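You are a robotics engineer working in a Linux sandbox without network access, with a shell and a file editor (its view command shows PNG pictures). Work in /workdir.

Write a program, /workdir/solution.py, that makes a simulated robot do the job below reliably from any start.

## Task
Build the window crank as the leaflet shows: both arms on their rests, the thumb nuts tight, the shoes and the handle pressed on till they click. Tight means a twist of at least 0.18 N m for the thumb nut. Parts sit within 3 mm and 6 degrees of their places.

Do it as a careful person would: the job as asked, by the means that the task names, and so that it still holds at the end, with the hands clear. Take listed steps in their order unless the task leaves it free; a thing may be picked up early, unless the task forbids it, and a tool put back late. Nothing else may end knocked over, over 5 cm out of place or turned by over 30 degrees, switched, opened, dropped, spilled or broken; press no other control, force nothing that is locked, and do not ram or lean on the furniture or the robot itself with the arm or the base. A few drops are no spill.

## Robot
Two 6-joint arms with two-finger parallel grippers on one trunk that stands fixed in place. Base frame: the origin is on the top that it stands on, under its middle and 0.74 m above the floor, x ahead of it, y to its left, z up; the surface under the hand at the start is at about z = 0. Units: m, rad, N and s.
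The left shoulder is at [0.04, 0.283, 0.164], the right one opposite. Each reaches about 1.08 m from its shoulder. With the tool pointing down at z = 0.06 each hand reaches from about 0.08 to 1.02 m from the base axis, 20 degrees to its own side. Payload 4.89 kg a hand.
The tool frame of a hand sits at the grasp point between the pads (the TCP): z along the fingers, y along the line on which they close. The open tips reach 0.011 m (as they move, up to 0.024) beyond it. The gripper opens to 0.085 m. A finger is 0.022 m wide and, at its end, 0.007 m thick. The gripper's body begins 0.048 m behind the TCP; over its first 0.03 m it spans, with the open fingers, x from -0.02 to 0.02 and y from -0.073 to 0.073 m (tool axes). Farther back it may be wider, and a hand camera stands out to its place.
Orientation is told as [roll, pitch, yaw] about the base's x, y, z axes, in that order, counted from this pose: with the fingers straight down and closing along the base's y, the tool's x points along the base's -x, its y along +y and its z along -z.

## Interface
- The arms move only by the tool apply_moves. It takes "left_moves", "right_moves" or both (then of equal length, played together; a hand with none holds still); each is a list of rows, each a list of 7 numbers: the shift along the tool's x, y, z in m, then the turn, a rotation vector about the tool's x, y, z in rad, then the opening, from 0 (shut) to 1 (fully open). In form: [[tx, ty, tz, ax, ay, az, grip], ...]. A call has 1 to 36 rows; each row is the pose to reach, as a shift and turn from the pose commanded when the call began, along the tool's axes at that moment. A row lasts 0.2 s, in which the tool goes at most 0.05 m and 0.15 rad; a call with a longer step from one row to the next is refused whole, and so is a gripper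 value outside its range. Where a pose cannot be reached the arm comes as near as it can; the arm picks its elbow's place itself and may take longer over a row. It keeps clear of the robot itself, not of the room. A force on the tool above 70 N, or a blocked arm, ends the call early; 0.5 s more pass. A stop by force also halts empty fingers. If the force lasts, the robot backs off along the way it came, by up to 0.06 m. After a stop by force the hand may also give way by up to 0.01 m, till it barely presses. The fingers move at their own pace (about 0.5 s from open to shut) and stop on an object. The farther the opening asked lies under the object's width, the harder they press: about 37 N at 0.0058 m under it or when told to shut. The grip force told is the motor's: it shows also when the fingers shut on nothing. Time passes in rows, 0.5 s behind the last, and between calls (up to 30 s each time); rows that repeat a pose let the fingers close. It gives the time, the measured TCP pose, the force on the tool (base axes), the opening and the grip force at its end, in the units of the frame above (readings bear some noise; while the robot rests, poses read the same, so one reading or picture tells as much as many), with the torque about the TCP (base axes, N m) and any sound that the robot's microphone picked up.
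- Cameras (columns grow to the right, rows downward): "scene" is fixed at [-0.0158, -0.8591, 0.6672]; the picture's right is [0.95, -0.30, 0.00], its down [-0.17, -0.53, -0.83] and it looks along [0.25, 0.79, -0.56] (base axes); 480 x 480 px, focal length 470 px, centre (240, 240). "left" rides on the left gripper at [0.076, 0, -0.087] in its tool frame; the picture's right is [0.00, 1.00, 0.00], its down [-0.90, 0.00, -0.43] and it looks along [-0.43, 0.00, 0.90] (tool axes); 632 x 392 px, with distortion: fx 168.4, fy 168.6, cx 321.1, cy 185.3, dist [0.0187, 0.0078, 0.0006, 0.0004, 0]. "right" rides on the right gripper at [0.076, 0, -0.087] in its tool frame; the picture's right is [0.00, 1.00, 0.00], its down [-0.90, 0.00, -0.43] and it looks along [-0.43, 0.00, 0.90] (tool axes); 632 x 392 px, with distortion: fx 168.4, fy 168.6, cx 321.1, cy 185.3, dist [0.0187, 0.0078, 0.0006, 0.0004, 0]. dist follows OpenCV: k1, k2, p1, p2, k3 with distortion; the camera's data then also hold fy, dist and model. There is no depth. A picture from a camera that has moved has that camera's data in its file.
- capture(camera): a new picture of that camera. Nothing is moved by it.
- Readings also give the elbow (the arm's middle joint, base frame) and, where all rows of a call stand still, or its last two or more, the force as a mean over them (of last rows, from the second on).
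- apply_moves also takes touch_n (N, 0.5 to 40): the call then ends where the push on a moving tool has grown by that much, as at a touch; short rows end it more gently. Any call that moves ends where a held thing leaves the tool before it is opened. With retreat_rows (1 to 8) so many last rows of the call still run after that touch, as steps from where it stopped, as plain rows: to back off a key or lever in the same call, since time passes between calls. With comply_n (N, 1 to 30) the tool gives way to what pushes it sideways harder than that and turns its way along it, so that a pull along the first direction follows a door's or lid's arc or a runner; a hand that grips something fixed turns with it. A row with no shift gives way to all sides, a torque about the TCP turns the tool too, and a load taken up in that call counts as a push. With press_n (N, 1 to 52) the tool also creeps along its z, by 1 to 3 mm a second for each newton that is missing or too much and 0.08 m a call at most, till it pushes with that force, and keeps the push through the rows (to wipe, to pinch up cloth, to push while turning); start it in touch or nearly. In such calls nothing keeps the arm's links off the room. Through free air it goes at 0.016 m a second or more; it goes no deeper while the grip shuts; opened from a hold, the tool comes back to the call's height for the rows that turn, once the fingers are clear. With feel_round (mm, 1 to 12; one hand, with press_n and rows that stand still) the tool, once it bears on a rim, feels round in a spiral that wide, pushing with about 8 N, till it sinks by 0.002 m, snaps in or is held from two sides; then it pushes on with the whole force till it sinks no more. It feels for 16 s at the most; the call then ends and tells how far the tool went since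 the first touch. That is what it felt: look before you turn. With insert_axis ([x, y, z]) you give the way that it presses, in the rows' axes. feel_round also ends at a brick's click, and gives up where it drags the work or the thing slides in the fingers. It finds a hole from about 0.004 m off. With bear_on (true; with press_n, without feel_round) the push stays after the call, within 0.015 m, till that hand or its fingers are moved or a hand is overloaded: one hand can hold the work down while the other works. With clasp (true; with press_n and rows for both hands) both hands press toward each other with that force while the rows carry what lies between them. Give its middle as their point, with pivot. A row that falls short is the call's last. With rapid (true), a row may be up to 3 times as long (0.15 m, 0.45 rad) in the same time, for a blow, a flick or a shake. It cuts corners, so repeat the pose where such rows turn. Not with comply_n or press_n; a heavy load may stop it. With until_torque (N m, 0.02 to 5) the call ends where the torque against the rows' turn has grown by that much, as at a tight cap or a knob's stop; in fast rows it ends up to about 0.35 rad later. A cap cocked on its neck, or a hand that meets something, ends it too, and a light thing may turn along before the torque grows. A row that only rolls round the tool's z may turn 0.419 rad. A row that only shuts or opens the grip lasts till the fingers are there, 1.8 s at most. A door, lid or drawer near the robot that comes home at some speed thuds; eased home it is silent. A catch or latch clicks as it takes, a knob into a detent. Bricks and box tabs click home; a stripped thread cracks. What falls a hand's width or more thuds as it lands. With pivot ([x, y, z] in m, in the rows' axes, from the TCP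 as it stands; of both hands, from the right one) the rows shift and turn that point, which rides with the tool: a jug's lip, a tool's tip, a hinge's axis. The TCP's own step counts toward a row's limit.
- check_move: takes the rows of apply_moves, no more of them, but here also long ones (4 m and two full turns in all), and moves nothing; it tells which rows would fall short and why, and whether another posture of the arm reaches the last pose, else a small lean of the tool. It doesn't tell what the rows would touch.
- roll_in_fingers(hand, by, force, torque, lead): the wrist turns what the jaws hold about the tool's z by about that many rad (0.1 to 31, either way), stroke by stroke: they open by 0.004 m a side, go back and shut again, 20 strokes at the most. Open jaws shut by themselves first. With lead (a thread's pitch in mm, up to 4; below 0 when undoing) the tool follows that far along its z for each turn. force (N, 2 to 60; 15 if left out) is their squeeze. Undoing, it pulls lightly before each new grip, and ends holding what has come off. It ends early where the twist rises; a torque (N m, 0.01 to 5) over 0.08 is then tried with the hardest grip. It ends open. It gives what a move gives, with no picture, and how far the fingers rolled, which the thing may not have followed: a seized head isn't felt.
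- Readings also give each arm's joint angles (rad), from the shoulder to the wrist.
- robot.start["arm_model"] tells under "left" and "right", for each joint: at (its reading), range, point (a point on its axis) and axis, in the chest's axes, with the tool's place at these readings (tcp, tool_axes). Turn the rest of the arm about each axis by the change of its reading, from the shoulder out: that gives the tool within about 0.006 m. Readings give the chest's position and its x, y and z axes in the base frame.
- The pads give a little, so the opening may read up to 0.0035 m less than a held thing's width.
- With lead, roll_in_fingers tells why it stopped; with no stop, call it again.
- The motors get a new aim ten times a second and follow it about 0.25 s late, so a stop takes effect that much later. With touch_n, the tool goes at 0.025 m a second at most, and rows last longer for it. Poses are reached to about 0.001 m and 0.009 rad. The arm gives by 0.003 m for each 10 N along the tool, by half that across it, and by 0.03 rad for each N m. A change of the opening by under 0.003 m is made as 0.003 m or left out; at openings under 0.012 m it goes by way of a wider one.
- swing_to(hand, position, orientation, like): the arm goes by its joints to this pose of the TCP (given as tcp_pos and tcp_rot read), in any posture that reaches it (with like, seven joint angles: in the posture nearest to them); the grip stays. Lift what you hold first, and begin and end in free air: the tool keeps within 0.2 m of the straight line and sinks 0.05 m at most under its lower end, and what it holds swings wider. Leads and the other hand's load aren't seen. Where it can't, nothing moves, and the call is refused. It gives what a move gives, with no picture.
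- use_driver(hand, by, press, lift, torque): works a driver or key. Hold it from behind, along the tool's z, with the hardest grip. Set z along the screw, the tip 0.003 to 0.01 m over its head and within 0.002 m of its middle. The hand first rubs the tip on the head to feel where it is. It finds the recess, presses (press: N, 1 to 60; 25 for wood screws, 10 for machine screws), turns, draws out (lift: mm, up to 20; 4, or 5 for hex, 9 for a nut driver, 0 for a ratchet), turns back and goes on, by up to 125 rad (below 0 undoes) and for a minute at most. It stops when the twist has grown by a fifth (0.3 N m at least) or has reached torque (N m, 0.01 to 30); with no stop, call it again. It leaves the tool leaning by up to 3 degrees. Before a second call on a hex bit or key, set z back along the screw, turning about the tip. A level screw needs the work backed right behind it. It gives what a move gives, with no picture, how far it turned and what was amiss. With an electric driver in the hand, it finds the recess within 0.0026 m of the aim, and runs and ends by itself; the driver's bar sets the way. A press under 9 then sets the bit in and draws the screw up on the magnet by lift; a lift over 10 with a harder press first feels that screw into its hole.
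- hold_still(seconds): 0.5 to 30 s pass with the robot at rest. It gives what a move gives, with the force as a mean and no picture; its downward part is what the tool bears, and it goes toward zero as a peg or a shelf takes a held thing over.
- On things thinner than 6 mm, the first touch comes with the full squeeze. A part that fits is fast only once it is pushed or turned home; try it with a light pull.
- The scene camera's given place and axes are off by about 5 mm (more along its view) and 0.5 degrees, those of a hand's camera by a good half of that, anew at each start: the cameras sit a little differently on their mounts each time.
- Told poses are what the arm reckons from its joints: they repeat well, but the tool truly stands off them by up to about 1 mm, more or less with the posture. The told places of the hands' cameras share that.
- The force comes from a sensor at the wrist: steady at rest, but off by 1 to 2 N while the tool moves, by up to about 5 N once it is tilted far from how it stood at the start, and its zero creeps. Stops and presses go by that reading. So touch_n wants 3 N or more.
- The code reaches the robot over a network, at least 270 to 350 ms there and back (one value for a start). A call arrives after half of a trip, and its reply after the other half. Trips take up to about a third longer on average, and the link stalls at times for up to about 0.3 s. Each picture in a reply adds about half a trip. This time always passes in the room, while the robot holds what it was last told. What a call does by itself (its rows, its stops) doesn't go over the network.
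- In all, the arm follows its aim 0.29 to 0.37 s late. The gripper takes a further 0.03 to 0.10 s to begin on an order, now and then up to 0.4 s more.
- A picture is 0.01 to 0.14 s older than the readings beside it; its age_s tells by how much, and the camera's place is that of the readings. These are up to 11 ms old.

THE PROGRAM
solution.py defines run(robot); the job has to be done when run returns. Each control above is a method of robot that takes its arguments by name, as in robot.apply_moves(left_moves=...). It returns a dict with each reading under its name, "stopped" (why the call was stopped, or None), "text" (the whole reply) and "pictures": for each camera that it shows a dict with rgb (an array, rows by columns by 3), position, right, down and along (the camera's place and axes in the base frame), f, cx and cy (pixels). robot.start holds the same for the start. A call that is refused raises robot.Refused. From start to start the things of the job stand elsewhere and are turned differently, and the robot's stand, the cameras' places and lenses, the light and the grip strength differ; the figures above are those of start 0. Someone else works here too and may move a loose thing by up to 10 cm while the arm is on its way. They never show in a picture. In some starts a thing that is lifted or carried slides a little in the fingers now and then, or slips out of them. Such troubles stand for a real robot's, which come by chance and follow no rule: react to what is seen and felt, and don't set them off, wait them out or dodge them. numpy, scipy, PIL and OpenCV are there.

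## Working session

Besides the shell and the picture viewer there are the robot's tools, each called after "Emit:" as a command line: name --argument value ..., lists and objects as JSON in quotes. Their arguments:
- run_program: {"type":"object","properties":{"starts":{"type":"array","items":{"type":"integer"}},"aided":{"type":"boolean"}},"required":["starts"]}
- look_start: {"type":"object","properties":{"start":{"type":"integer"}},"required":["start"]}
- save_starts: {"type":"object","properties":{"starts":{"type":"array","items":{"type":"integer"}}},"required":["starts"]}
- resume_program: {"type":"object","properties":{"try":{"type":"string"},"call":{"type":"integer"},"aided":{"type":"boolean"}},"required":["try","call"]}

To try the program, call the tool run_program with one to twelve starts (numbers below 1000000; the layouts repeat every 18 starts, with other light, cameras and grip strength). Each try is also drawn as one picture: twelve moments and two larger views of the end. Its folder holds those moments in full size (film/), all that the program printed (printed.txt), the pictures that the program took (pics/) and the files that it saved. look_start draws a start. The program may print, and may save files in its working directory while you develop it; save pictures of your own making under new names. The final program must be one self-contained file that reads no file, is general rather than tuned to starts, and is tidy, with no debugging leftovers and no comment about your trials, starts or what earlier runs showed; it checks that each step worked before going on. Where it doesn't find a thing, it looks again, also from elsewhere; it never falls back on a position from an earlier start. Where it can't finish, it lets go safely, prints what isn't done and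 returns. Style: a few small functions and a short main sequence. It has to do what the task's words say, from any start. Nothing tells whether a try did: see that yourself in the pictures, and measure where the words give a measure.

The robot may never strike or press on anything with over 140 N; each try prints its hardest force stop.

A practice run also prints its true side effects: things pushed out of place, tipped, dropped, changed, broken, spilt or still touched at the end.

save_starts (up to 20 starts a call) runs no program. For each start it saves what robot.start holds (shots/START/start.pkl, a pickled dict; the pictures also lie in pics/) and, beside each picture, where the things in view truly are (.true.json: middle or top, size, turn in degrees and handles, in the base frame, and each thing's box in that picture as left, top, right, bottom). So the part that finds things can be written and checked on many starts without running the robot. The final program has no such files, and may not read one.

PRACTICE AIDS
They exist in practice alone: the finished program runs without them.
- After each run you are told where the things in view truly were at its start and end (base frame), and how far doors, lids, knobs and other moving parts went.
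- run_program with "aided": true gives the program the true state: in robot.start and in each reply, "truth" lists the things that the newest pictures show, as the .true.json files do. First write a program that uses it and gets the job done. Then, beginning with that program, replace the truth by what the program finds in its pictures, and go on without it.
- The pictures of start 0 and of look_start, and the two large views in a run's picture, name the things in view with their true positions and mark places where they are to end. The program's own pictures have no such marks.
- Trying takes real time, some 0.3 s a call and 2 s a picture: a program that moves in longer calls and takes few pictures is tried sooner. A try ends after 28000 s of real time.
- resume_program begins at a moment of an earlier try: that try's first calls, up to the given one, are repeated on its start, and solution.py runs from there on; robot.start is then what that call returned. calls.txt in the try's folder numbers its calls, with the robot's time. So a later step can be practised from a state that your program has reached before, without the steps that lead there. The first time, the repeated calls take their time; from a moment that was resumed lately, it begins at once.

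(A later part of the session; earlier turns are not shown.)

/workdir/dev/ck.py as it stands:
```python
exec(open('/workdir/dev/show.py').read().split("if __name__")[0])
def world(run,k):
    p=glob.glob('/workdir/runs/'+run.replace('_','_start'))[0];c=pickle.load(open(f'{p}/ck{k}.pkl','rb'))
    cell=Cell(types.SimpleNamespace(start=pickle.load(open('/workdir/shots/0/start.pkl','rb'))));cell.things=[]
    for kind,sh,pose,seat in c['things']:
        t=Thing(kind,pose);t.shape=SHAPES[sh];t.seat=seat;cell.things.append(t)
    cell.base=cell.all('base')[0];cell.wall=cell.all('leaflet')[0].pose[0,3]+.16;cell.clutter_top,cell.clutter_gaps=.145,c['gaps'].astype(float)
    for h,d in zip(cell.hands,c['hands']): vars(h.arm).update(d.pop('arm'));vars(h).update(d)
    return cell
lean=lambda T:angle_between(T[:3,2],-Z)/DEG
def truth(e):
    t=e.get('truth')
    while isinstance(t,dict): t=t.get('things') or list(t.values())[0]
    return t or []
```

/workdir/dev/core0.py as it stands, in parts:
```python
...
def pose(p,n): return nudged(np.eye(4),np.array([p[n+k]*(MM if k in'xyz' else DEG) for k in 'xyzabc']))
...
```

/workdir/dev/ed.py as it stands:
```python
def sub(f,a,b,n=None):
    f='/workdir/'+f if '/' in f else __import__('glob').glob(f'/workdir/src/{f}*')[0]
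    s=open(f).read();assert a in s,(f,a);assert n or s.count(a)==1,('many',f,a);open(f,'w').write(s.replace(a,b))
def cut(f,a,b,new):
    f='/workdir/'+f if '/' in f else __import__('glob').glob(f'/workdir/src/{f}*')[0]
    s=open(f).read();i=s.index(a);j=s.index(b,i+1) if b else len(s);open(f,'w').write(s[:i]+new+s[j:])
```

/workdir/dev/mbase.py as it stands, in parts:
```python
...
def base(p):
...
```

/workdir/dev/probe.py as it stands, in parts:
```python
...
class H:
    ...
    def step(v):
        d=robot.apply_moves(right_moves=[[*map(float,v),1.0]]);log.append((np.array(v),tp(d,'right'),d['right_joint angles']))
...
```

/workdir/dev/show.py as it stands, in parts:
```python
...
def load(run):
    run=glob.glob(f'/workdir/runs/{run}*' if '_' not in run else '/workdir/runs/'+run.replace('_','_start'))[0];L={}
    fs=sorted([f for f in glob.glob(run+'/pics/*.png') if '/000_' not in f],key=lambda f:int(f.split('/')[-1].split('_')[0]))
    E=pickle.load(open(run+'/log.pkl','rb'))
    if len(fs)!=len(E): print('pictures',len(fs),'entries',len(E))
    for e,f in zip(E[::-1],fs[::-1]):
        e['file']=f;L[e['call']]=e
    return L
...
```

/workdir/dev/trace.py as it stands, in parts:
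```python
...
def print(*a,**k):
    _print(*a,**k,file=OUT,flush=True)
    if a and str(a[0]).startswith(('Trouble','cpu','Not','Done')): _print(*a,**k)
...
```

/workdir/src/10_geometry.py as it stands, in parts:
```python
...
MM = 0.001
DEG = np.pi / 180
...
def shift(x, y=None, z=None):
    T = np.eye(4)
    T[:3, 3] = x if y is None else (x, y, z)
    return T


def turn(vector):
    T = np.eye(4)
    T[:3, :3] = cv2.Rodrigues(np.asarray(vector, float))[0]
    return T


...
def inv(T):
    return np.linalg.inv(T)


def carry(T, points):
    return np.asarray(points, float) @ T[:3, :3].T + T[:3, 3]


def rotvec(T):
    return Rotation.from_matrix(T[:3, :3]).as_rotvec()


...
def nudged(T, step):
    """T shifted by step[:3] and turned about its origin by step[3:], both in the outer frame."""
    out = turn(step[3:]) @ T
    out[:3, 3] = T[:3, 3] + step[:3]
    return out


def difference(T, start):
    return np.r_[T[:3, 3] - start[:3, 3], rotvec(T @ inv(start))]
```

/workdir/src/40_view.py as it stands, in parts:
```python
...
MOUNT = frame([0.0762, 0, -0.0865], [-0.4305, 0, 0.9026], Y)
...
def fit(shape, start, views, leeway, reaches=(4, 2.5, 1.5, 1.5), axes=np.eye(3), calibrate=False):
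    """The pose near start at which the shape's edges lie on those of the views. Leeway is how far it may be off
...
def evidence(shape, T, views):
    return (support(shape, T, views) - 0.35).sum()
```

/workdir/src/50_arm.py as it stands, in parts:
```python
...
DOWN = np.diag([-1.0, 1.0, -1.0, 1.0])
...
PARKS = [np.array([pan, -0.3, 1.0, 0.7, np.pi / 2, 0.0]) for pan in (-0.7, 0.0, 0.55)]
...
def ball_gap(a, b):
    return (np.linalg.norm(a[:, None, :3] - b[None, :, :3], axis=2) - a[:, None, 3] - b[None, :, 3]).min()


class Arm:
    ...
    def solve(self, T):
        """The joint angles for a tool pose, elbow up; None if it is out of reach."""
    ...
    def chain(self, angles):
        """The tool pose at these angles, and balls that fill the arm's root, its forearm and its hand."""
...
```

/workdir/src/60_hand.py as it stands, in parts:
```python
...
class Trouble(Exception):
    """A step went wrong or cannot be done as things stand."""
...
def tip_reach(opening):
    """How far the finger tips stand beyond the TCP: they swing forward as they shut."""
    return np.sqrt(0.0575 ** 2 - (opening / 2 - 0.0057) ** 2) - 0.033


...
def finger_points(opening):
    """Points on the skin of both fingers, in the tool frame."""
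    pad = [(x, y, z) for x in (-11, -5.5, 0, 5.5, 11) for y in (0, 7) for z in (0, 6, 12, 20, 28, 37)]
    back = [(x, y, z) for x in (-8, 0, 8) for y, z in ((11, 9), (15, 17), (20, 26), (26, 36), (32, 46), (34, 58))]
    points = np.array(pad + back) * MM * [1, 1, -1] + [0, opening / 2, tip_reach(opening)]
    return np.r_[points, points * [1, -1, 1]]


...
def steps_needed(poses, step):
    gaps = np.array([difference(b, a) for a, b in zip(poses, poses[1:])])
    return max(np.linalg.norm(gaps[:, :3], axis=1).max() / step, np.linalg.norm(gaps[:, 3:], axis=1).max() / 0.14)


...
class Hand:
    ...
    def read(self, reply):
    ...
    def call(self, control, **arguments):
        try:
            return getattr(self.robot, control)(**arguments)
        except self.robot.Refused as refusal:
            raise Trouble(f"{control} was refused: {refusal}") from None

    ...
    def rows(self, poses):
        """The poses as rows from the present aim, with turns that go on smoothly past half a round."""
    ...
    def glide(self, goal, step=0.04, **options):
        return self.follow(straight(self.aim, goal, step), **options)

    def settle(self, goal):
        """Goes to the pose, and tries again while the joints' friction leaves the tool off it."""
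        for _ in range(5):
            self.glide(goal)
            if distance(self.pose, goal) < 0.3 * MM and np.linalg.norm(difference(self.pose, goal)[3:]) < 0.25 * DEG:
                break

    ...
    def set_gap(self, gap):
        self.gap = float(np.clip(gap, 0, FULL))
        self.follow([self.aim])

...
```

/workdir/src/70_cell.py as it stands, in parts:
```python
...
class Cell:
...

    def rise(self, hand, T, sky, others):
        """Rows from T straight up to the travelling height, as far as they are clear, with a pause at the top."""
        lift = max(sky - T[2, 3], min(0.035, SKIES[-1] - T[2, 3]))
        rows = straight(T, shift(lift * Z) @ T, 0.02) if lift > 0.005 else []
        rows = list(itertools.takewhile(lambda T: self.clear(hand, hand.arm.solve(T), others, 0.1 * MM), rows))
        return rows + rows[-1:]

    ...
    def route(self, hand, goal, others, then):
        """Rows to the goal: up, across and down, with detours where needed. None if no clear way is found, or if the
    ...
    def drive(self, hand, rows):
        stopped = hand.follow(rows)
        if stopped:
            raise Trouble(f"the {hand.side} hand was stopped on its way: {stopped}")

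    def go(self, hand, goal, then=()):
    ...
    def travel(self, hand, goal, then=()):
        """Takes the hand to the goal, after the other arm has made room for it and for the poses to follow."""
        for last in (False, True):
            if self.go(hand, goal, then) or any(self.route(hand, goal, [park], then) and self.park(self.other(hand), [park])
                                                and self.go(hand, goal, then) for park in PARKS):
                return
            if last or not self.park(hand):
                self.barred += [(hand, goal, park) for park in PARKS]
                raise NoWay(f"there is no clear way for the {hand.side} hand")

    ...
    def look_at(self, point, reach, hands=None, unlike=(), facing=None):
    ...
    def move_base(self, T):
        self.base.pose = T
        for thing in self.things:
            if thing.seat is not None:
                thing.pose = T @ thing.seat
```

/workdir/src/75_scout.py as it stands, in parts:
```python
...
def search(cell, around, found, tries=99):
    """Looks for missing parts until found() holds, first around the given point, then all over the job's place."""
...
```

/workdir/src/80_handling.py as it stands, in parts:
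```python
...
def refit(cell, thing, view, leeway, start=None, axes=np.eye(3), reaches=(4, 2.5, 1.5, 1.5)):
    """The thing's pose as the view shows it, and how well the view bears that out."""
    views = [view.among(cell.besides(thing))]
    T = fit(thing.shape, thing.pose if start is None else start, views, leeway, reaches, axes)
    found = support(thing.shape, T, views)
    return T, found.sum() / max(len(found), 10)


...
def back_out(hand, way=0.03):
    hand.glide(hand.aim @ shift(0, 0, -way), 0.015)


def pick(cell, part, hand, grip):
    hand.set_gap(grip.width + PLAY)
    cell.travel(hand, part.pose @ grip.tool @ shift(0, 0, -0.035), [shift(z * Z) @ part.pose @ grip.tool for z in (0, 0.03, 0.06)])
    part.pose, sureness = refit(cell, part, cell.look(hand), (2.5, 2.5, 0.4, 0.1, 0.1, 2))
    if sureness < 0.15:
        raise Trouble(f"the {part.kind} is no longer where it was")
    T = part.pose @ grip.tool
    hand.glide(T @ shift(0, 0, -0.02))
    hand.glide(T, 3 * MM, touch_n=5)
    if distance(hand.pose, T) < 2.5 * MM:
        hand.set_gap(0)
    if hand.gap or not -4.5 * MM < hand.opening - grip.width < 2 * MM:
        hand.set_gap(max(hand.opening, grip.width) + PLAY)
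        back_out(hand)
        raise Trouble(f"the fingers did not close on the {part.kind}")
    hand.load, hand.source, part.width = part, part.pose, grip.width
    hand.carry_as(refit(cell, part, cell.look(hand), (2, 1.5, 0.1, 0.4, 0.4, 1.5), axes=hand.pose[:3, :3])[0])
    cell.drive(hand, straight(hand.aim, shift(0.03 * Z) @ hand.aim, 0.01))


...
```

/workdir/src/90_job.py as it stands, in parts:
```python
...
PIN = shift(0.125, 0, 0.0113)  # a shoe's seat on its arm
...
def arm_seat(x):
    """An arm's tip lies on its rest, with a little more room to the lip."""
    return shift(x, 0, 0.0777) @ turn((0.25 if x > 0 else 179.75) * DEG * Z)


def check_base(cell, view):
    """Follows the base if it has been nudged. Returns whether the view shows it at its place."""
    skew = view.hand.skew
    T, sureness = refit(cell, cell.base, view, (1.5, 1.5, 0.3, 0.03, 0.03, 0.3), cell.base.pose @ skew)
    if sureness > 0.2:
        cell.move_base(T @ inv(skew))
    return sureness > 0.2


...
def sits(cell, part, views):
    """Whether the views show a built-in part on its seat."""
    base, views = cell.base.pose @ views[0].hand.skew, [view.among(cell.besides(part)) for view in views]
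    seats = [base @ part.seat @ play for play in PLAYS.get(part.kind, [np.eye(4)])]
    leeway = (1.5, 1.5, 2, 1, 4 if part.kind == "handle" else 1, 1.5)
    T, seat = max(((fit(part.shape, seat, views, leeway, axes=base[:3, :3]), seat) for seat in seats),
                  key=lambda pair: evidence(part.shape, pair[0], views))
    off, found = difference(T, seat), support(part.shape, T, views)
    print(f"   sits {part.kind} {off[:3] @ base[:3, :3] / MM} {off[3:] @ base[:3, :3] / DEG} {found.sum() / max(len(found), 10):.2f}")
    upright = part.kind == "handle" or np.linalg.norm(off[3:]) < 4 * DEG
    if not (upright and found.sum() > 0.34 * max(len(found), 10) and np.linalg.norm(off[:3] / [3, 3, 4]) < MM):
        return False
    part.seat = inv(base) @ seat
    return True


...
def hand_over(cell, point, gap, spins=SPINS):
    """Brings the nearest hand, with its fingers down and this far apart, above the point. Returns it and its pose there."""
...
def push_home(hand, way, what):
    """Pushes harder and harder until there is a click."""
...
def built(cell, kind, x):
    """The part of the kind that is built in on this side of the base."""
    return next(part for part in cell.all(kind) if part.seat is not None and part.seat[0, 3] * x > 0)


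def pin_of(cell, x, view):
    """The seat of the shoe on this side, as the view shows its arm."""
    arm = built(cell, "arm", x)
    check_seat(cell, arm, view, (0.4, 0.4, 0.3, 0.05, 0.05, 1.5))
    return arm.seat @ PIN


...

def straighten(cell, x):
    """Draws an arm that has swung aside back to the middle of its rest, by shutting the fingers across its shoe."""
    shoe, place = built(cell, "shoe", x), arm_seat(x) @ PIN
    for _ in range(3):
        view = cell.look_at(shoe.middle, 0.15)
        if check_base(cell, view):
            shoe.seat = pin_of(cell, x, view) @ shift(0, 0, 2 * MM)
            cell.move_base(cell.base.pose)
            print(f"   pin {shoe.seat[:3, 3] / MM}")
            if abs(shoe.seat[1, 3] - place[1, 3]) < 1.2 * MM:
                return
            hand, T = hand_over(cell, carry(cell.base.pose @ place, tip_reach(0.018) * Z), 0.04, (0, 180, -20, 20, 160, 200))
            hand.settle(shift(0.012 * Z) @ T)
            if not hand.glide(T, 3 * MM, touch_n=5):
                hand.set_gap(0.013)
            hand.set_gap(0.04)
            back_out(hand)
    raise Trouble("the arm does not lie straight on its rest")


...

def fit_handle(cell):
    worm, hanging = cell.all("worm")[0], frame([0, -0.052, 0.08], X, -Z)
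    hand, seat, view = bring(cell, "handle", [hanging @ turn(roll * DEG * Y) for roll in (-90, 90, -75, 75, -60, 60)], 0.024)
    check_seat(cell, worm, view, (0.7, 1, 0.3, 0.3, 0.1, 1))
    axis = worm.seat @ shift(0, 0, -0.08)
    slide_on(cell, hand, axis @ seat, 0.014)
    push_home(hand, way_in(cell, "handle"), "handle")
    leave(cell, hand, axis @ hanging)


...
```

View /tmp/a.png

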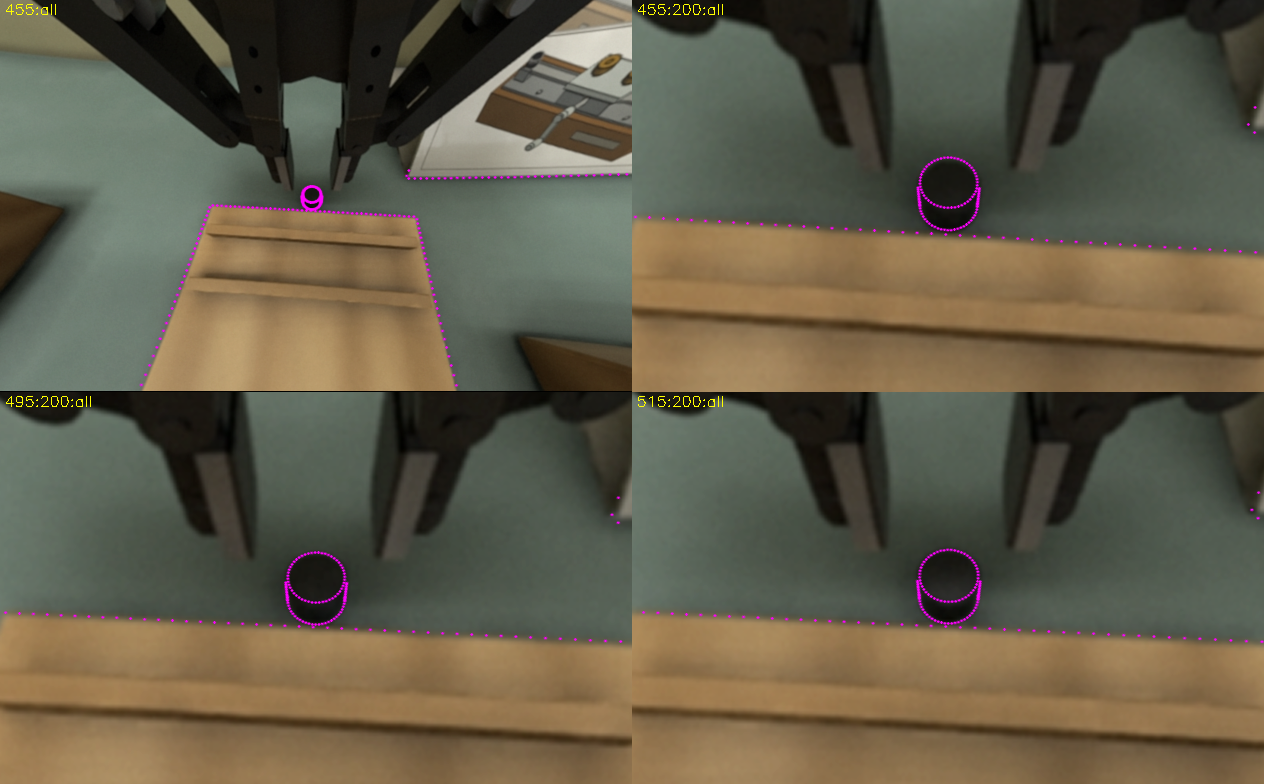

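```bash
cd /workdir && cat dev/ed.py dev/core.py | head -60; ./tr 032_98 2 60 190
```

```text
def sub(f,a,b,n=None):
    f='/workdir/'+f if '/' in f else __import__('glob').glob(f'/workdir/src/{f}*')[0]
    s=open(f).read();assert a in s,(f,a);assert n or s.count(a)==1,('many',f,a);open(f,'w').write(s.replace(a,b))
def cut(f,a,b,new):
    f='/workdir/'+f if '/' in f else __import__('glob').glob(f'/workdir/src/{f}*')[0]
    s=open(f).read();i=s.index(a);j=s.index(b,i+1) if b else len(s);open(f,'w').write(s[:i]+new+s[j:])
import os,gc,glob,pickle,sys,time,types
for f in sorted(glob.glob('/workdir/src/*.py')): exec(compile(open(f).read(),f,'exec'))
NAMES={'crank operator base':'base','gear parts board':'gear board','worm parts board':'worm board','worm shaft':'worm','gear arm':'arm','gear cover':'cover','crank handle':'handle','slide shoe':'shoe','thumb nut':'nut','bushing':'bushing','leaflet':'leaflet'}
def data(s,cal=True):
    gc.collect()
    d=pickle.load(open(glob.glob(f'/workdir/runs/00[78]_start{s}/data.pkl')[0],'rb'))
    H={k:types.SimpleNamespace(side=k,mount=MOUNT.copy(),arm=Arm(d['start'],k),table_hue=None) for k in('left','right')}
    for e in d['log']:
        h=H[e['side']];h.opening=e['opening']
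        if h.table_hue is None: h.table_hue=table_hue(e['pic']['rgb'])
        B=[]
        for g,q in zip(H.values(),e['angles']): B+=g.arm.chain(q)[1:3 if g is h else 4]
        e['v']=View(e['pic'],h,np.concatenate(B)+[0,0,0,.012])
    d['H']=H;d['get']=lambda k:[t for t in d['truth'] if NAMES.get(t['name'])==k]
    d['views']=lambda tag,side=None:[e['v'] for e in d['log'] if e['tag']==tag and side in(None,e['side'])]
    b=d['get']('base')[0];d['B']=shift(*b['centre'][:2],0)@turn(b['yaw']*DEG*Z)
    if cal:
        for k,h in H.items(): h.base=fit(SHAPES['base'],d['B'],d['views']('cal',k),(5,5,.5,.1,.1,2),(6,4,3,2,1.5,1.5),calibrate=True)
    return d
def draw(v,items,P,w,h,z,gain=None):
    rgb=v.picture['rgb'];gain=gain or min(2,110/np.median(rgb[:200]))
    u0=np.round(v.project(np.array(P,float))-[w/2,h/2]);M=np.array([[1/z,0,u0[0]],[0,1/z,u0[1]]])
    im=np.clip(cv2.warpAffine(rgb,M,(int(w*z),int(h*z)),flags=cv2.INTER_CUBIC|cv2.WARP_INVERSE_MAP)*float(gain),0,255).astype(np.uint8)
    for sh,T in items:
        Q=v.edges(sh,T,1.5)[0]
        for q in (v.project(Q)-u0)*z:
            if abs(q).max()<5000: cv2.circle(im,(int(q[0]*8),int(q[1]*8)),6,(255,0,255),-1,16,3)
    return im[::-1,::-1].copy()
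def grid(ims,n):
    ims=list(ims)
    while len(ims)%n: ims.append(ims[0]*0)
    return np.vstack([np.hstack(ims[i:i+n]) for i in range(0,len(ims),n)])
def save(n,im): cv2.imwrite(n,np.ascontiguousarray(im[...,::-1]) if im.ndim==3 else im)
np.set_printoptions(suppress=True,linewidth=170,precision=2)
== step 2 at call 99
bushing
 #105 inspect bushing True [186.9 326.7 15.1] tilt180 3s ERR[-0.1 -0.3 0.1] t0/180
 plan bushing 0s right cost0.4 lean0/0 goal[329.8 54.4 89.5] tilt0
 #111 refit bushing d[-0.2 0.2 0.1] r[ 0. 0 0.] s0.72 ERR[-0.3 -0.1 0.2] t0/0
 #115 refit bushing held d[-0.4 -0.3 0 ] r[-0.1 0. 0 ] s0.46 ERR[-0.3 0. -0.2] t0/0
 #116 picked o21.7
 #119 refit base d[ 0.2 -0.2 0.2] r[0 0 0.1] s0.46 ERR[0.2 0.3 0.1] t0/0
 #119 HOLD bushing x-0 d[ 0.6 0 0.7] r[ 0.1 1.8 0 ] ev-22>-0 ERR[ 0. 0 0.] t0/2 0s
 entered 39.8
 short 15.4
 #129 refit base d[-0.1 -0.2 0. ] r[0 0 0.] s0.47 ERR[0.1 0.2 0.1] t0/0
 sits bushing [-0.1 -0.9 2.1] [ 0.6 0.4 0 ] 0.50
== step 3 at call 129
bushing
 #142 inspect bushing True [168.9 406. 10.7] tilt89 6s ERR[-0.1 0 -0.3] t90/89
 plan bushing 1s None
 #155 inspect bushing True [169.1 406. 10.9] tilt89 7s ERR[ 0.1 0. -0.1] t90/89
 plan bushing 0s right cost3.0 lean31/30 goal[220. 172.6 11.1] tilt150
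 #157 check right hand would fall short: row 10 (row 10: the arm would meet the robot's body; short by 0.024 m and 0.0 rad; no clear posture reaches the last pose
 #160 check right hand would fall short: row 10 (row 10: the arm would meet the robot's body; short by 0.024 m and 0.0 rad; no clear posture reaches the last pose
 plan bushing 0s left cost2.7 lean61/15 goal[220. 172.6 12.6] tilt165
 #165 check left hand would fall short: row 24 (row 24: the arm would meet the robot's body; short by 0.024 m and 0.0 rad; no clear posture reaches the last pose 
 #168 check left hand would fall short: row 24 (row 24: the arm would meet the robot's body; short by 0.024 m and 0.0 rad; no clear posture reaches the last pose 
 #171 check left hand would fall short: row 24 (row 24: the arm would meet the robot's body; short by 0.024 m and 0.0 rad; no clear posture reaches the last pose 
 plan bushing 1s right cost4.9 lean22/45 goal[220. 82.6 14. ] tilt150
 #177 check right hand would fall short: row 29 (row 29: the arm would meet the robot's body; short by 0.032 m and 0.0 rad; another posture of the arm reaches the
 #180 check right hand would fall short: row 29 (row 29: the arm would meet the robot's body; short by 0.032 m and 0.0 rad; another posture of the arm reaches the
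 plan bushing 1s right cost4.2 lean48/15 goal[220. 172.6 10.9] tilt150
 #184 check right hand would fall short: row 34 (row 34: the arm would meet the robot's body; short by 0.018 m and 0.0 rad; another posture of the arm reaches the
 #187 check right hand would fall short: row 35 (row 35: the arm would meet the robot's body; short by 0.009 m and 0.0 rad; another posture of the arm reaches the
 plan bushing 1s right cost5.1 lean34/30 goal[220. 172.6 10.9] tilt150
 #191 check right hand would fall short: row 35 (row 35: the arm would meet the robot's body; short by 0.009 m and 0.0 rad; another posture of the arm reaches the
 #194 check right hand would fall short: row 35 (row 35: the arm would meet the robot's body; short by 0.009 m and 0.0 rad; another posture of the arm reaches the
 plan bushing 1s left cost3.9 lean62/15 goal[220. 172.6 12. ] tilt165
 #198 check left hand would fall short: row 26 (row 26: the arm would meet the robot's body; short by 0.026 m and 0.0 rad; no clear posture reaches the last pose 
 #201 check left hand would fall short: row 26 (row 26: the arm would meet the robot's body; short by 0.026 m and 0.0 rad; no clear posture reaches the last pose 
 #204 check left hand would fall short: row 26 (row 26: the arm would meet the robot's body; short by 0.026 m and 0.0 rad; no clear posture reaches the last pose 
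 plan bushing 1s left cost3.9 lean62/15 goal[220. 172.6 12. ] tilt165
 #208 check left hand would fall short: row 22 (row 22: the arm would meet the robot's body; short by 0.01 m and 0.0 rad; another posture of the arm reaches the l
 #211 check left hand would fall short: row 22 (row 22: the arm would meet the robot's body; short by 0.01 m and 0.0 rad; another posture of the arm reaches the l
 #214 check left hand would fall short: row 22 (row 22: the arm would meet the robot's body; short by 0.01 m and 0.0 rad; another posture of the arm reaches the l
 plan bushing 1s right cost3.9 lean62/15 goal[220. 172.6 12. ] tilt165
 #220 check right hand would fall short: row 33 (row 33: the arm would meet the robot's body; short by 0.009 m and 0.0 rad; another posture of the arm reaches the
 #223 check right hand would fall short: row 32 (row 32: the arm would meet the robot's body; short by 0.009 m and 0.0 rad; another posture of the arm reaches the
 plan bushing 1s None
 #226 check right hand would fall short: row 34 (row 34: the arm would meet the robot's body; short by 0.018 m and 0.052 rad; no clear posture reaches the last po
 #229 check right hand would fall short: row 34 (row 34: the arm would meet the robot's body; short by 0.018 m and 0.035 rad; no clear posture reaches the last po
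 #232 check right hand would fall short: row 35 (row 35: the arm would meet the robot's body; short by 0.014 m and 0.0 rad; no clear posture reaches the last pose
 #235 check right hand would fall short: row 35 (row 35: the arm would meet the robot's body; short by 0.014 m and 0.0 rad; no clear posture reaches the last pose
 #246 check right hand would fall short: row 18 (row 18: the arm would meet the robot's body; short by 0.015 m and 0.0 rad; no clear posture reaches the last pose
 #256 inspect bushing True [168.9 406.3 10.4] tilt89 11s ERR[-0.1 0.3 -0.6] t90/89
 plan bushing 0s left cost3.0 lean31/30 goal[220. 172.6 10.9] tilt150
 #261 check left hand would fall short: row 35 (row 35: the arm would meet the robot's body; short by 0.02 m and 0.0 rad; no clear posture reaches the last pose f
 #264 check left hand would fall short: row 35 (row 35: the arm would meet the robot's body; short by 0.02 m and 0.0 rad; no clear posture reaches the last pose f
 #267 check left hand would fall short: row 35 (row 35: the arm would meet the robot's body; short by 0.02 m and 0.0 rad; no clear posture reaches the last pose f
 plan bushing 0s left cost2.9 lean46/15 goal[220. 172.6 10.9] tilt150
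 #271 check left hand would fall short: row 22 (row 22: the arm would meet the robot's body; short by 0.026 m and 0.0 rad; no clear posture reaches the last pose 
 #274 check left hand would fall short: row 22 (row 22: the arm would meet the robot's body; short by 0.026 m and 0.0 rad; no clear posture reaches the last pose 
 #277 check left hand would fall short: row 22 (row 22: the arm would meet the robot's body; short by 0.026 m and 0.0 rad; no clear posture reaches the last pose 
```

```bash
cd /workdir && cat dev/tplan.py; cat > /tmp/w.py <<'E'
exec(open('/workdir/dev/ck.py').read())
cell=world('032_98',3)
for t in cell.things: print(t.kind,t.pose[:3,3]*1e3,rotvec(t.pose)/DEG)
L=load('032_98')
for c in L:
    if 130<c<160: print(c,L[c]['side'],[ (k,T[:3,2]) for k,T in L[c]['fits']])
E
./py /tmp/w.py; ./py dev/show.py 032_98 142:all 155:n; ls runs/032_start98 runs/032_start98/film
```

```text
exec(open('/workdir/dev/core.py').read())
def world(k):
    w=pickle.load(open(f'/workdir/dev/world{k}.pkl','rb'));cell=Cell(types.SimpleNamespace(start=w['start']));cell.things=[]
    for kind,n,T in w['things']:
        t=Thing(kind,T);t.shape=SHAPES[n];cell.things.append(t)
    if k==12:
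        p=min(cell.all('nut'),key=lambda p:-p.pose[1,3]);p.pose=shift(.441,-.172,.0128)@turn(-np.pi/2*X)
    cell.base=cell.all('base')[0];cell.clutter_top,cell.clutter_gaps=.145,w['gaps'].astype(float);return cell
lean=lambda T:angle_between(T[:3,2],-Z)/DEG
def seq():
    yield 'worm',[shift(0,0,.08)],0
    for x in STUDS: yield 'bushing',spun(shift(x,0,.071)),.018
    for x in STUDS: yield 'arm',[shift(x, 0, 0.077) @ turn(np.pi * (x < 0) * Z)],0
    yield 'cover',[shift(0, 0, 0.081) @ turn(a * Z) for a in (0, np.pi)],0
    for x in STUDS: yield 'nut',spun(shift(x,0,.1104)),0
    for x in (-.158,.158): yield 'shoe',spun(shift(x,0,.088)),0
if __name__=='__main__':
  for k in map(int,sys.argv[1:]):
    cell=world(k);o=[];t0=time.time()
    for kind,seats,drop in seq():
        goals=[(0,cell.base.pose@shift(drop*Z)@s) for s in seats];near=goals[0][1][:3,3]
        if not loose(cell,kind): o.append('none');continue
        part=min(loose(cell,kind),key=lambda p:np.linalg.norm(p.middle-near));txt=kind[0];t=time.time()
        for _ in range(4):
            if kind=='bushing' and part.pose[2,2]<0: part.pose=part.pose@turn(np.pi*X)
            way=stands_ready(cell,part) and plan(cell,part,building_grips(kind),goals)
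            if way: txt+=f"{way.hand.side[0].upper()}{way.grip.cost:.1f}";break
            way=plan(cell,part,turning_grips(kind),free_spots(cell,part))
            if not way: txt+='***FAIL';break
            txt+=f"[{way.hand.side[0]}{angle_between(part.pose[:3,2],Z)/DEG:.0f}:{lean(part.pose@way.grip.tool):.0f}/{lean(way.goal@way.grip.tool):.0f}:{angle_between(way.goal[:3,2],Z)/DEG:.0f}]"
            part.pose=way.goal.copy()
            if abs(part.pose[2,2])>.7: part.pose=frame(part.pose[:3,3],Z*np.sign(part.pose[2,2]),part.pose[:3,0])
            part.pose[2,3]-=lowest(part.shape,part.pose)
        part.seat=seats[0];cell.move_base(cell.base.pose);o.append(txt+(f'({time.time()-t:.0f}s)' if time.time()-t>3 else ''))
    print(k,*o)
foot [ 60.1 420.    0. ] [0. 0. 0.]
foot [  60.1 -420.     0. ] [0. 0. 0.]
base [329.2  22.6   0.2] [ -0.1   0.  -90.8]
leaflet [493.   21.1  -0.2] [ -0.4   0.2 -90.2]
board [328.8 325.4  -0.7] [ -0.2   0.2 -90.4]
board [ 321.2 -306.4   -0.6] [ -0.1  -0.  -97.1]
arm [427.5 370.   21. ] [  0.   0. 180.]
arm [427.5 280.   21. ] [  0.   0. 180.]
bushing [329.8  54.1  71.7] [ -0.1   0.1 -45.8]
bushing [168. 408.  12.] [0. 0. 0.]
shoe [274. 426.  12.] [0. 0. 0.]
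shoe [164. 274.  12.] [0. 0. 0.]
cover [ 322. -386.    7.] [0. 0. 0.]
worm [329.3  22.6  80.2] [ -0.1   0.  -90.8]
handle [ 237.7 -270.    18. ] [ -0.  -0. -96.]
nut [ 410. -320.   15.] [0. 0. 0.]
nut [ 394. -188.   15.] [0. 0. 0.]
155 right [('bushing', array([-1. , -0.1,  0. ]))]
151 right [('bushing', array([-1. , -0.1,  0. ]))]
148 right []
145 right []
142 right [('bushing', array([-1. , -0.1,  0. ]))]
139 right [('bushing', array([-1. , -0.1,  0. ]))]
136 right []
133 right []
runs/032_start98:
calls.txt
ck1.pkl
ck2.pkl
ck3.pkl
film
film.png
log.pkl
pics
printed.txt
solution.py
trace.txt

runs/032_start98/film:
00_0s.png
01_29s.png
02_81s.png
03_112s.png
04_173s.png
05_219s.png
06_310s.png
07_388s.png
08_543s.png
09_671s.png
10_873s.png
11_941s.png
```

View /tmp/a.png

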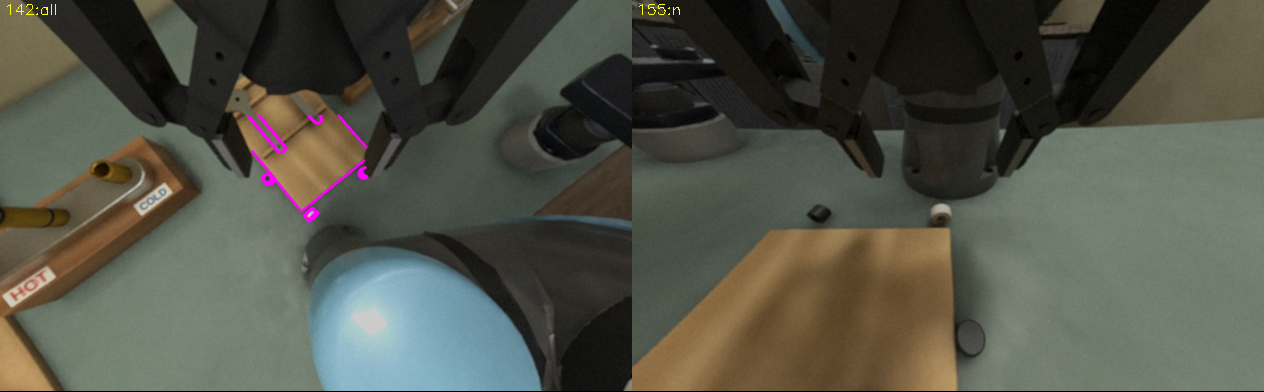

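View /workdir/runs/032_start98/film/00_0s.png

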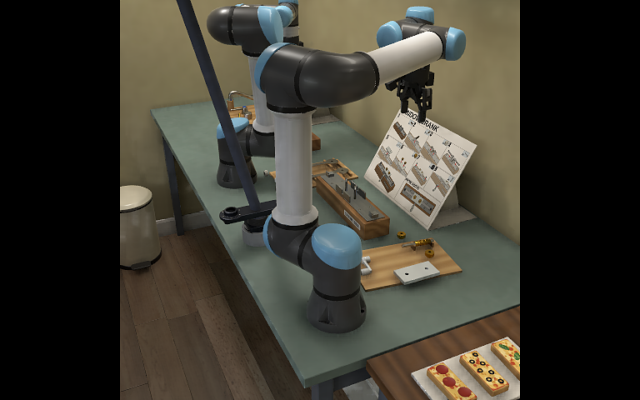

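```bash
cd /workdir && ls runs | grep -E "start(8|26|44|62|80)$"; for r in $(ls runs | grep -E "start(62|80)$"); do echo $r; grep -E "inspect bush|plan bush|Trouble|inspect shoe|plan shoe" runs/$r/trace.txt | head -24 | cut -c1-150; done; grep -m3 "fall short" runs/032_start98/printed.txt runs/032_start98/calls.txt | cut -c1-600
```

```text
007_start26
025_start62
029_start80
025_start62
 #74 inspect bushing True [186.2 326.8  14.5] tilt180 2s ERR[-0.8 -0.2 -0.5] t0/180
  plan bushing 0s right cost0.6 lean0/0 goal[330.6  54.2  89.7] tilt0
Trouble: the right hand was stopped on its way: None
Trouble: the right hand was stopped on its way: stopped in row 4 (right hand): the arm was blocked (hand on something outside); the commanded pose is 
Trouble: the right hand was stopped on its way: None
 #123 inspect bushing True [168.2 406.    9.7] tilt91 4s ERR[-0.8 -0.  -1.3] t90/91
  plan bushing 0s right cost3.4 lean31/30 goal[220.  172.8  11.1] tilt150
Trouble: the right hand was stopped on its way: None
 #150 inspect bushing True [170.4 405.3  10.3] tilt90 5s ERR[-0.6  0.3 -0.7] t90/90
  plan bushing 0s right cost2.6 lean30/30 goal[220.  172.9  11.1] tilt30
Trouble: the right hand was stopped on its way: None
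Trouble: the right hand was stopped on its way: None
Trouble: the right hand was stopped on its way: None
    raise Trouble(f"it failed {tries} times")
<run_path>.Trouble: it failed 7 times
029_start80
 #90 inspect bushing True [186.8 326.3  14.7] tilt180 2s ERR[-0.2 -0.7 -0.3] t0/180
  plan bushing 1s right cost0.6 lean0/0 goal[220.  172.1   6.5] tilt0
 #113 inspect bushing True [219.9 172.4   5.7] tilt180 3s ERR[-0.1 -0.6 -0.3] t0/180
  plan bushing 0s left cost0.6 lean0/0 goal[329.4  53.7  89.4] tilt0
 #144 inspect bushing False [168. 406.  12.] tilt0 1s ERR[-1.  0.  1.] t90/0
 #157 inspect bushing False [168. 406.  12.] tilt0 1s ERR[-1.  0.  1.] t90/0
 #169 inspect bushing False [168. 406.  12.] tilt0 1s ERR[-1.  0.  1.] t90/0
 #181 inspect bushing False [168. 406.  12.] tilt0 1s ERR[-1.  0.  1.] t90/0
 #193 inspect bushing False [168. 406.  12.] tilt0 1s ERR[-1.  0.  1.] t90/0
Trouble: no bushing could be made out from close by
 #226 inspect bushing False [172. 406.  12.] tilt0 1s ERR[3. 0. 1.] t90/0
 #238 inspect bushing False [168. 406.  12.] tilt0 1s ERR[-1.  0.  1.] t90/0
 #250 inspect bushing False [168. 406.  12.] tilt0 1s ERR[-1.  0.  1.] t90/0
 #262 inspect bushing False [168. 406.  12.] tilt0 2s ERR[-1.  0.  1.] t90/0
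 #274 inspect bushing False [168. 406.  12.] tilt0 1s ERR[-1.  0.  1.] t90/0
Trouble: no bushing could be made out from close by
 #307 inspect bushing False [172. 406.  12.] tilt0 1s ERR[3. 0. 1.] t90/0
 #319 inspect bushing False [168. 406.  12.] tilt0 1s ERR[-1.  0.  1.] t90/0
 #331 inspect bushing False [168. 406.  12.] tilt0 1s ERR[-1.  0.  1.] t90/0
 #348 inspect bushing False [168. 406.  12.] tilt0 2s ERR[-1.  0.  1.] t90/0
 #365 inspect bushing False [168.6 405.9  10. ] tilt87 4s ERR[-0.4 -0.1 -1. ] t90/87
Trouble: no bushing could be made out from close by
 #407 inspect bushing True [169.  405.8  10.3] tilt89 5s ERR[-0.  -0.2 -0.7] t90/89
  plan bushing 1s None
```

```bash
cd /workdir && python3 - <<'E'
exec(open('dev/ed.py').read())
# sits: compare with the nearest seat
cut('90','    T, seat = max(((fit(part.shape, seat, views','    off, found =','''    T = max((fit(part.shape, seat, views, leeway, axes=base[:3, :3]) for seat in seats), key=lambda T: evidence(part.shape, T, views))
    seat = min(seats, key=lambda seat: steps_needed([seat, T], 0.01))
''')
sub('90','''    skew = view.hand.skew
    T, sureness = refit(cell, cell.base, view, (1.5, 1.5, 0.3, 0.03, 0.03, 0.3), cell.base.pose @ skew)
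    if sureness > 0.2:
        cell.move_base(T @ inv(skew))
''','''    start = cell.base.pose @ view.hand.skew
    T, sureness = refit(cell, cell.base, view, (1.5, 1.5, 0.3, 0.03, 0.03, 0.3), start)
    if sureness > 0.2:
        cell.move_base(nudged(start, difference(T, start) * [1, 1, 0, 0, 0, 1]) @ inv(view.hand.skew))
''')
sub('90','turn((0.25 if x > 0 else 179.75) * DEG * Z)','turn((0.45 if x > 0 else 179.55) * DEG * Z)')
cut('90','def straighten(','def fit_handle','''def straighten(cell, x, slack):
    """Draws an arm whose tip has swung aside by more than the slack back, by shutting the fingers across its shoe."""
    shoe, place = built(cell, "shoe", x), arm_seat(x) @ PIN
    aim = None
    for _ in range(4):
        view = cell.look_at(shoe.middle, 0.15)
        if check_base(cell, view):
            shoe.seat = pin_of(cell, x, view) @ shift(0, 0, 2 * MM)
            cell.move_base(cell.base.pose)
            print(f"   pin {shoe.seat[:3, 3] / MM}")
            off = shoe.seat[1, 3] - place[1, 3]
            if abs(off) < slack:
                return
            aim = place if aim is None else shift(0, -np.clip(off, -1.5 * MM, 1.5 * MM), 0) @ aim
            hand, T = hand_over(cell, carry(cell.base.pose @ aim, tip_reach(0.018) * Z), 0.04, (0, 180, -20, 20, 160, 200))
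            hand.settle(shift(0.012 * Z) @ T)
            if not hand.glide(T, 3 * MM, touch_n=5):
                hand.set_gap(0.013)
            hand.set_gap(0.04)
            back_out(hand)
    raise Trouble("the arm does not lie straight on its rest")


def press_shoe(cell, x):
    """Presses the shoe down with the shut fingers' tips, well clear of the rest's lip."""
    shoe = built(cell, "shoe", x)
    if not shoe.clicked:
        straighten(cell, x, 0.9 * MM)
        hand, T = hand_over(cell, shoe.middle + (0.008 + tip_reach(0)) * Z, 0.0)
        hand.heard = ""
        hand.glide(shift(0.003 * Z) @ T)
        hand.glide(shift(-0.006 * Z) @ T, 2 * MM, touch_n=5)
        push_home(hand, -Z, "shoe")
        shoe.clicked = True
        back_out(hand)
    straighten(cell, x, 1.2 * MM)


''')
# barring
sub('70','''    def rise(self, hand''','''    def bar(self, hand, T):
        """Keeps the hand from this pose for the rest of the step."""
        self.barred += [(hand, T, park) for park in PARKS]

    def rise(self, hand''')
sub('70','''                self.barred += [(hand, goal, park) for park in PARKS]
''','''                self.bar(hand, goal)
''')
sub('70','''        if stopped:
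            raise''','''        if stopped:
            self.bar(hand, rows[-1])
            raise''')
sub('80','''        back_out(hand)
        raise Trouble(f"the fingers did not close''','''        back_out(hand)
        cell.bar(hand, T)
        raise Trouble(f"the fingers did not close''')
E
cat > /tmp/x.py <<'E'
def experiment(cell):
    for hand in cell.hands[::-1]:
      other=cell.other(hand)
      for park in (PARKS[2],PARKS[0]):
        cell.park(hand);print('park',hand.side,cell.park(other,[park]),park[0])
        for az in (0,-40,40):
          for lean in (0,30,50,70):
            R=turn(az*DEG*Z)@turn(lean*DEG*Y)@turn(np.pi*Z)@DOWN
            def at(x):
                T=shift(x,.406,0)@R@shift(0,0,-tip_reach(.03))
                return shift(0,0,.002-carry(T,finger_points(.03))[:,2].min())@T
            hand.gap=.03
            hover=shift(0,0,.12)@at(.3)
            try: cell.travel(hand,hover) if cell.route(hand,hover,[other.angles],[]) else 1/0
            except (NoWay,ZeroDivisionError): print('  no hover',az,lean);continue
            xs=np.arange(.26,.13,-.004)
            t=hand.call('check_move',**hand.rows([at(.3)]+[at(x) for x in xs]))['text']
            m=re.search(r"fall short: row (\d+)",t);k=int(m[1])-2 if m else None
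            o=''
            if k is not None and k>=0:
                q=hand.arm.solve(at(xs[k]))
                if q is not None:
                    T,root,fore,front=hand.arm.chain(q);f=np.pad(carry(T,finger_points(.03)),((0,0),(0,1)));ob=np.concatenate(other.arm.chain(other.angles)[1:])
                    o=f"own root {ball_gap(root,front)*1e3:.0f}/{ball_gap(root,f)*1e3:.0f} other {ball_gap(ob,np.r_[front,fore])*1e3:.0f}/{ball_gap(ob,f)*1e3:.0f} cam z{carry(T,MOUNT[:3,3])*1e3}"
            print(f"  az{az} lean{lean} first bad x",None if k is None else k<0 or round(xs[k]*1e3),o,re.sub(r'(, \d+)+','',t)[40:100] if k is not None and k<0 else '')
E
./mk /workdir/runs/032_start98/ck3.pkl 3 /tmp/x.py
```

```text
                    o=f"own root {ball_gap(root,front)*1e3:.0f}/{ball_gap(root,f)*1e3:.0f} other {ba
            print(f"  az{az} lean{lean} first bad x",None if k is None else k<0 or round(xs[k]*1e3),
```

Emit:
resume_program --try "032_start98" --call 129 --aided true

```text
start 98: the program ran to its end; ended at 472 s after 99 calls; force stops 0; side effects: none; picture: runs/033_start98/film.png
truly, at the start (base frame, m): crank operator base middle [0.329, 0.023, 0.056], turned -90.0 degrees; bushing middle [0.169, 0.406, 0.011], turned -86.0 degrees; gear arm middle [0.373, 0.37, 0.028], turned 180.0 degrees; bushing middle [0.187, 0.327, 0.015], turned 133.0 degrees; gear arm middle [0.373, 0.28, 0.028], turned 180.0 degrees; worm shaft middle [0.403, -0.267, 0.025], turned -97.0 degrees; gear cover middle [0.322, -0.384, 0.018], turned -1.0 degrees; slide shoe middle [0.274, 0.425, 0.007], turned 43.0 degrees; thumb nut middle [0.409, -0.32, 0.018], turned -20.0 degrees; slide shoe middle [0.164, 0.272, 0.009], turned 76.0 degrees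; thumb nut middle [0.397, -0.188, 0.009], turned -173.0 degrees; crank handle middle [0.212, -0.293, 0.019], turned -28.0 degrees; faucet body middle [0.4, 0.69, 0.071], turned -90.0 degrees; leaflet middle [0.59, 0.02, 0.133], turned -90.0 degrees; worm parts board middle [0.323, -0.307, 0.013], turned -97.0 degrees
truly, at the end (base frame, m): crank operator base middle [0.329, 0.023, 0.056], turned -90.0 degrees; bushing middle [0.169, 0.406, 0.011], turned -86.0 degrees; gear arm middle [0.373, 0.37, 0.028], turned 180.0 degrees; bushing middle [0.329, 0.055, 0.072], turned 75.0 degrees; gear arm middle [0.373, 0.28, 0.028], turned 180.0 degrees; worm shaft middle [0.315, 0.023, 0.08], turned -90.0 degrees; gear cover middle [0.322, -0.384, 0.018], turned -1.0 degrees; slide shoe middle [0.274, 0.425, 0.007], turned 43.0 degrees; thumb nut middle [0.409, -0.32, 0.018], turned -20.0 degrees; slide shoe middle [0.164, 0.272, 0.009], turned 76.0 degrees; thumb nut middle [0.397, -0.188, 0.009], turned -173.0 degrees; crank handle middle [0.212, -0.293, 0.019], turned -30.0 degrees; gear parts board middle [0.33, 0.325, 0.011], turned -90.0 degrees; faucet body middle [0.4, 0.69, 0.071], turned -90.0 degrees
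cpu 4 calls 228
```

```bash
cd /workdir && grep -v "#[0-9]* check" runs/033_start98/trace.txt | cut -c1-150
```

```text
== step 3 at call 129
park right True 0.55
  az0 lean0 first bad x 192 own root 276/484 other 27/55 cam z[268.2 406.  112.2] 
  no hover 0 30
  no hover 0 50
  no hover 0 70
  az-40 lean0 first bad x 188 own root 276/485 other 16/36 cam z[246.4 357.  112.2] 
  az-40 lean30 first bad x 156 own root 280/511 other 34/12 cam z[248.8 328.2  64.9] 
  az-40 lean50 first bad x 144 own root 284/494 other 50/4 cam z[246.2 320.2  22.9] 
  no hover -40 70
  az40 lean0 first bad x 204 own root 276/499 other 24/42 cam z[262.4 455.  112.2] 
  no hover 40 30
  no hover 40 50
  no hover 40 70
park right True -0.7
  az0 lean0 first bad x 260 own root 276/480 other -10/88 cam z[336.2 406.  112.2] 
  no hover 0 30
  no hover 0 50
  no hover 0 70
  az-40 lean0 first bad x 260 own root 276/479 other -10/79 cam z[318.4 357.  112.2] 
  az-40 lean30 first bad x 216 own root 279/505 other 19/60 cam z[308.8 328.2  64.9] 
  az-40 lean50 first bad x 180 own root 282/492 other 18/38 cam z[282.2 320.2  22.9] 
  no hover -40 70
  az40 lean0 first bad x 260 own root 276/497 other -10/97 cam z[318.4 455.  112.2] 
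  no hover 40 30
  no hover 40 50
  no hover 40 70
park left True 0.55
  az0 lean0 first bad x True  : the arm would meet the robot's body; short by 0.013 m and 
  az0 lean30 first bad x 156 own root 29/20 other 329/623 cam z[277.1 406.   64.9] 
  az0 lean50 first bad x 148 own root 63/15 other 355/627 cam z[281.4 406.   22.9] 
  no hover 0 70
  az-40 lean0 first bad x True  : the arm would meet the robot's body; short by 0.014 m and 
  az-40 lean30 first bad x 172 own root 26/28 other 399/610 cam z[264.8 328.2  64.9] 
  az-40 lean50 first bad x 144 own root 50/4 other 366/599 cam z[246.2 320.2  22.9] 
  az-40 lean70 first bad x 132 own root 57/-4 other 333/596 cam z[231.3 322.7 -21.6] 
  az40 lean0 first bad x True  : the arm would meet the robot's body; short by 0.013 m and 
  no hover 40 30
  no hover 40 50
  no hover 40 70
park left True -0.7
  az0 lean0 first bad x True  : the arm would meet the robot's body; short by 0.013 m and 
  az0 lean30 first bad x 156 own root 29/20 other 296/607 cam z[277.1 406.   64.9] 
  az0 lean50 first bad x 148 own root 63/15 other 378/609 cam z[281.4 406.   22.9] 
  no hover 0 70
  az-40 lean0 first bad x True  : the arm would meet the robot's body; short by 0.014 m and 
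  az-40 lean30 first bad x 172 own root 26/28 other 364/597 cam z[264.8 328.2  64.9] 
  az-40 lean50 first bad x 144 own root 50/4 other 370/590 cam z[246.2 320.2  22.9] 
  az-40 lean70 first bad x 132 own root 57/-4 other 361/589 cam z[231.3 322.7 -21.6] 
  az40 lean0 first bad x True  : the arm would meet the robot's body; short by 0.014 m and 
  no hover 40 30
  no hover 40 50
  no hover 40 70
cpu 4 calls 228
```

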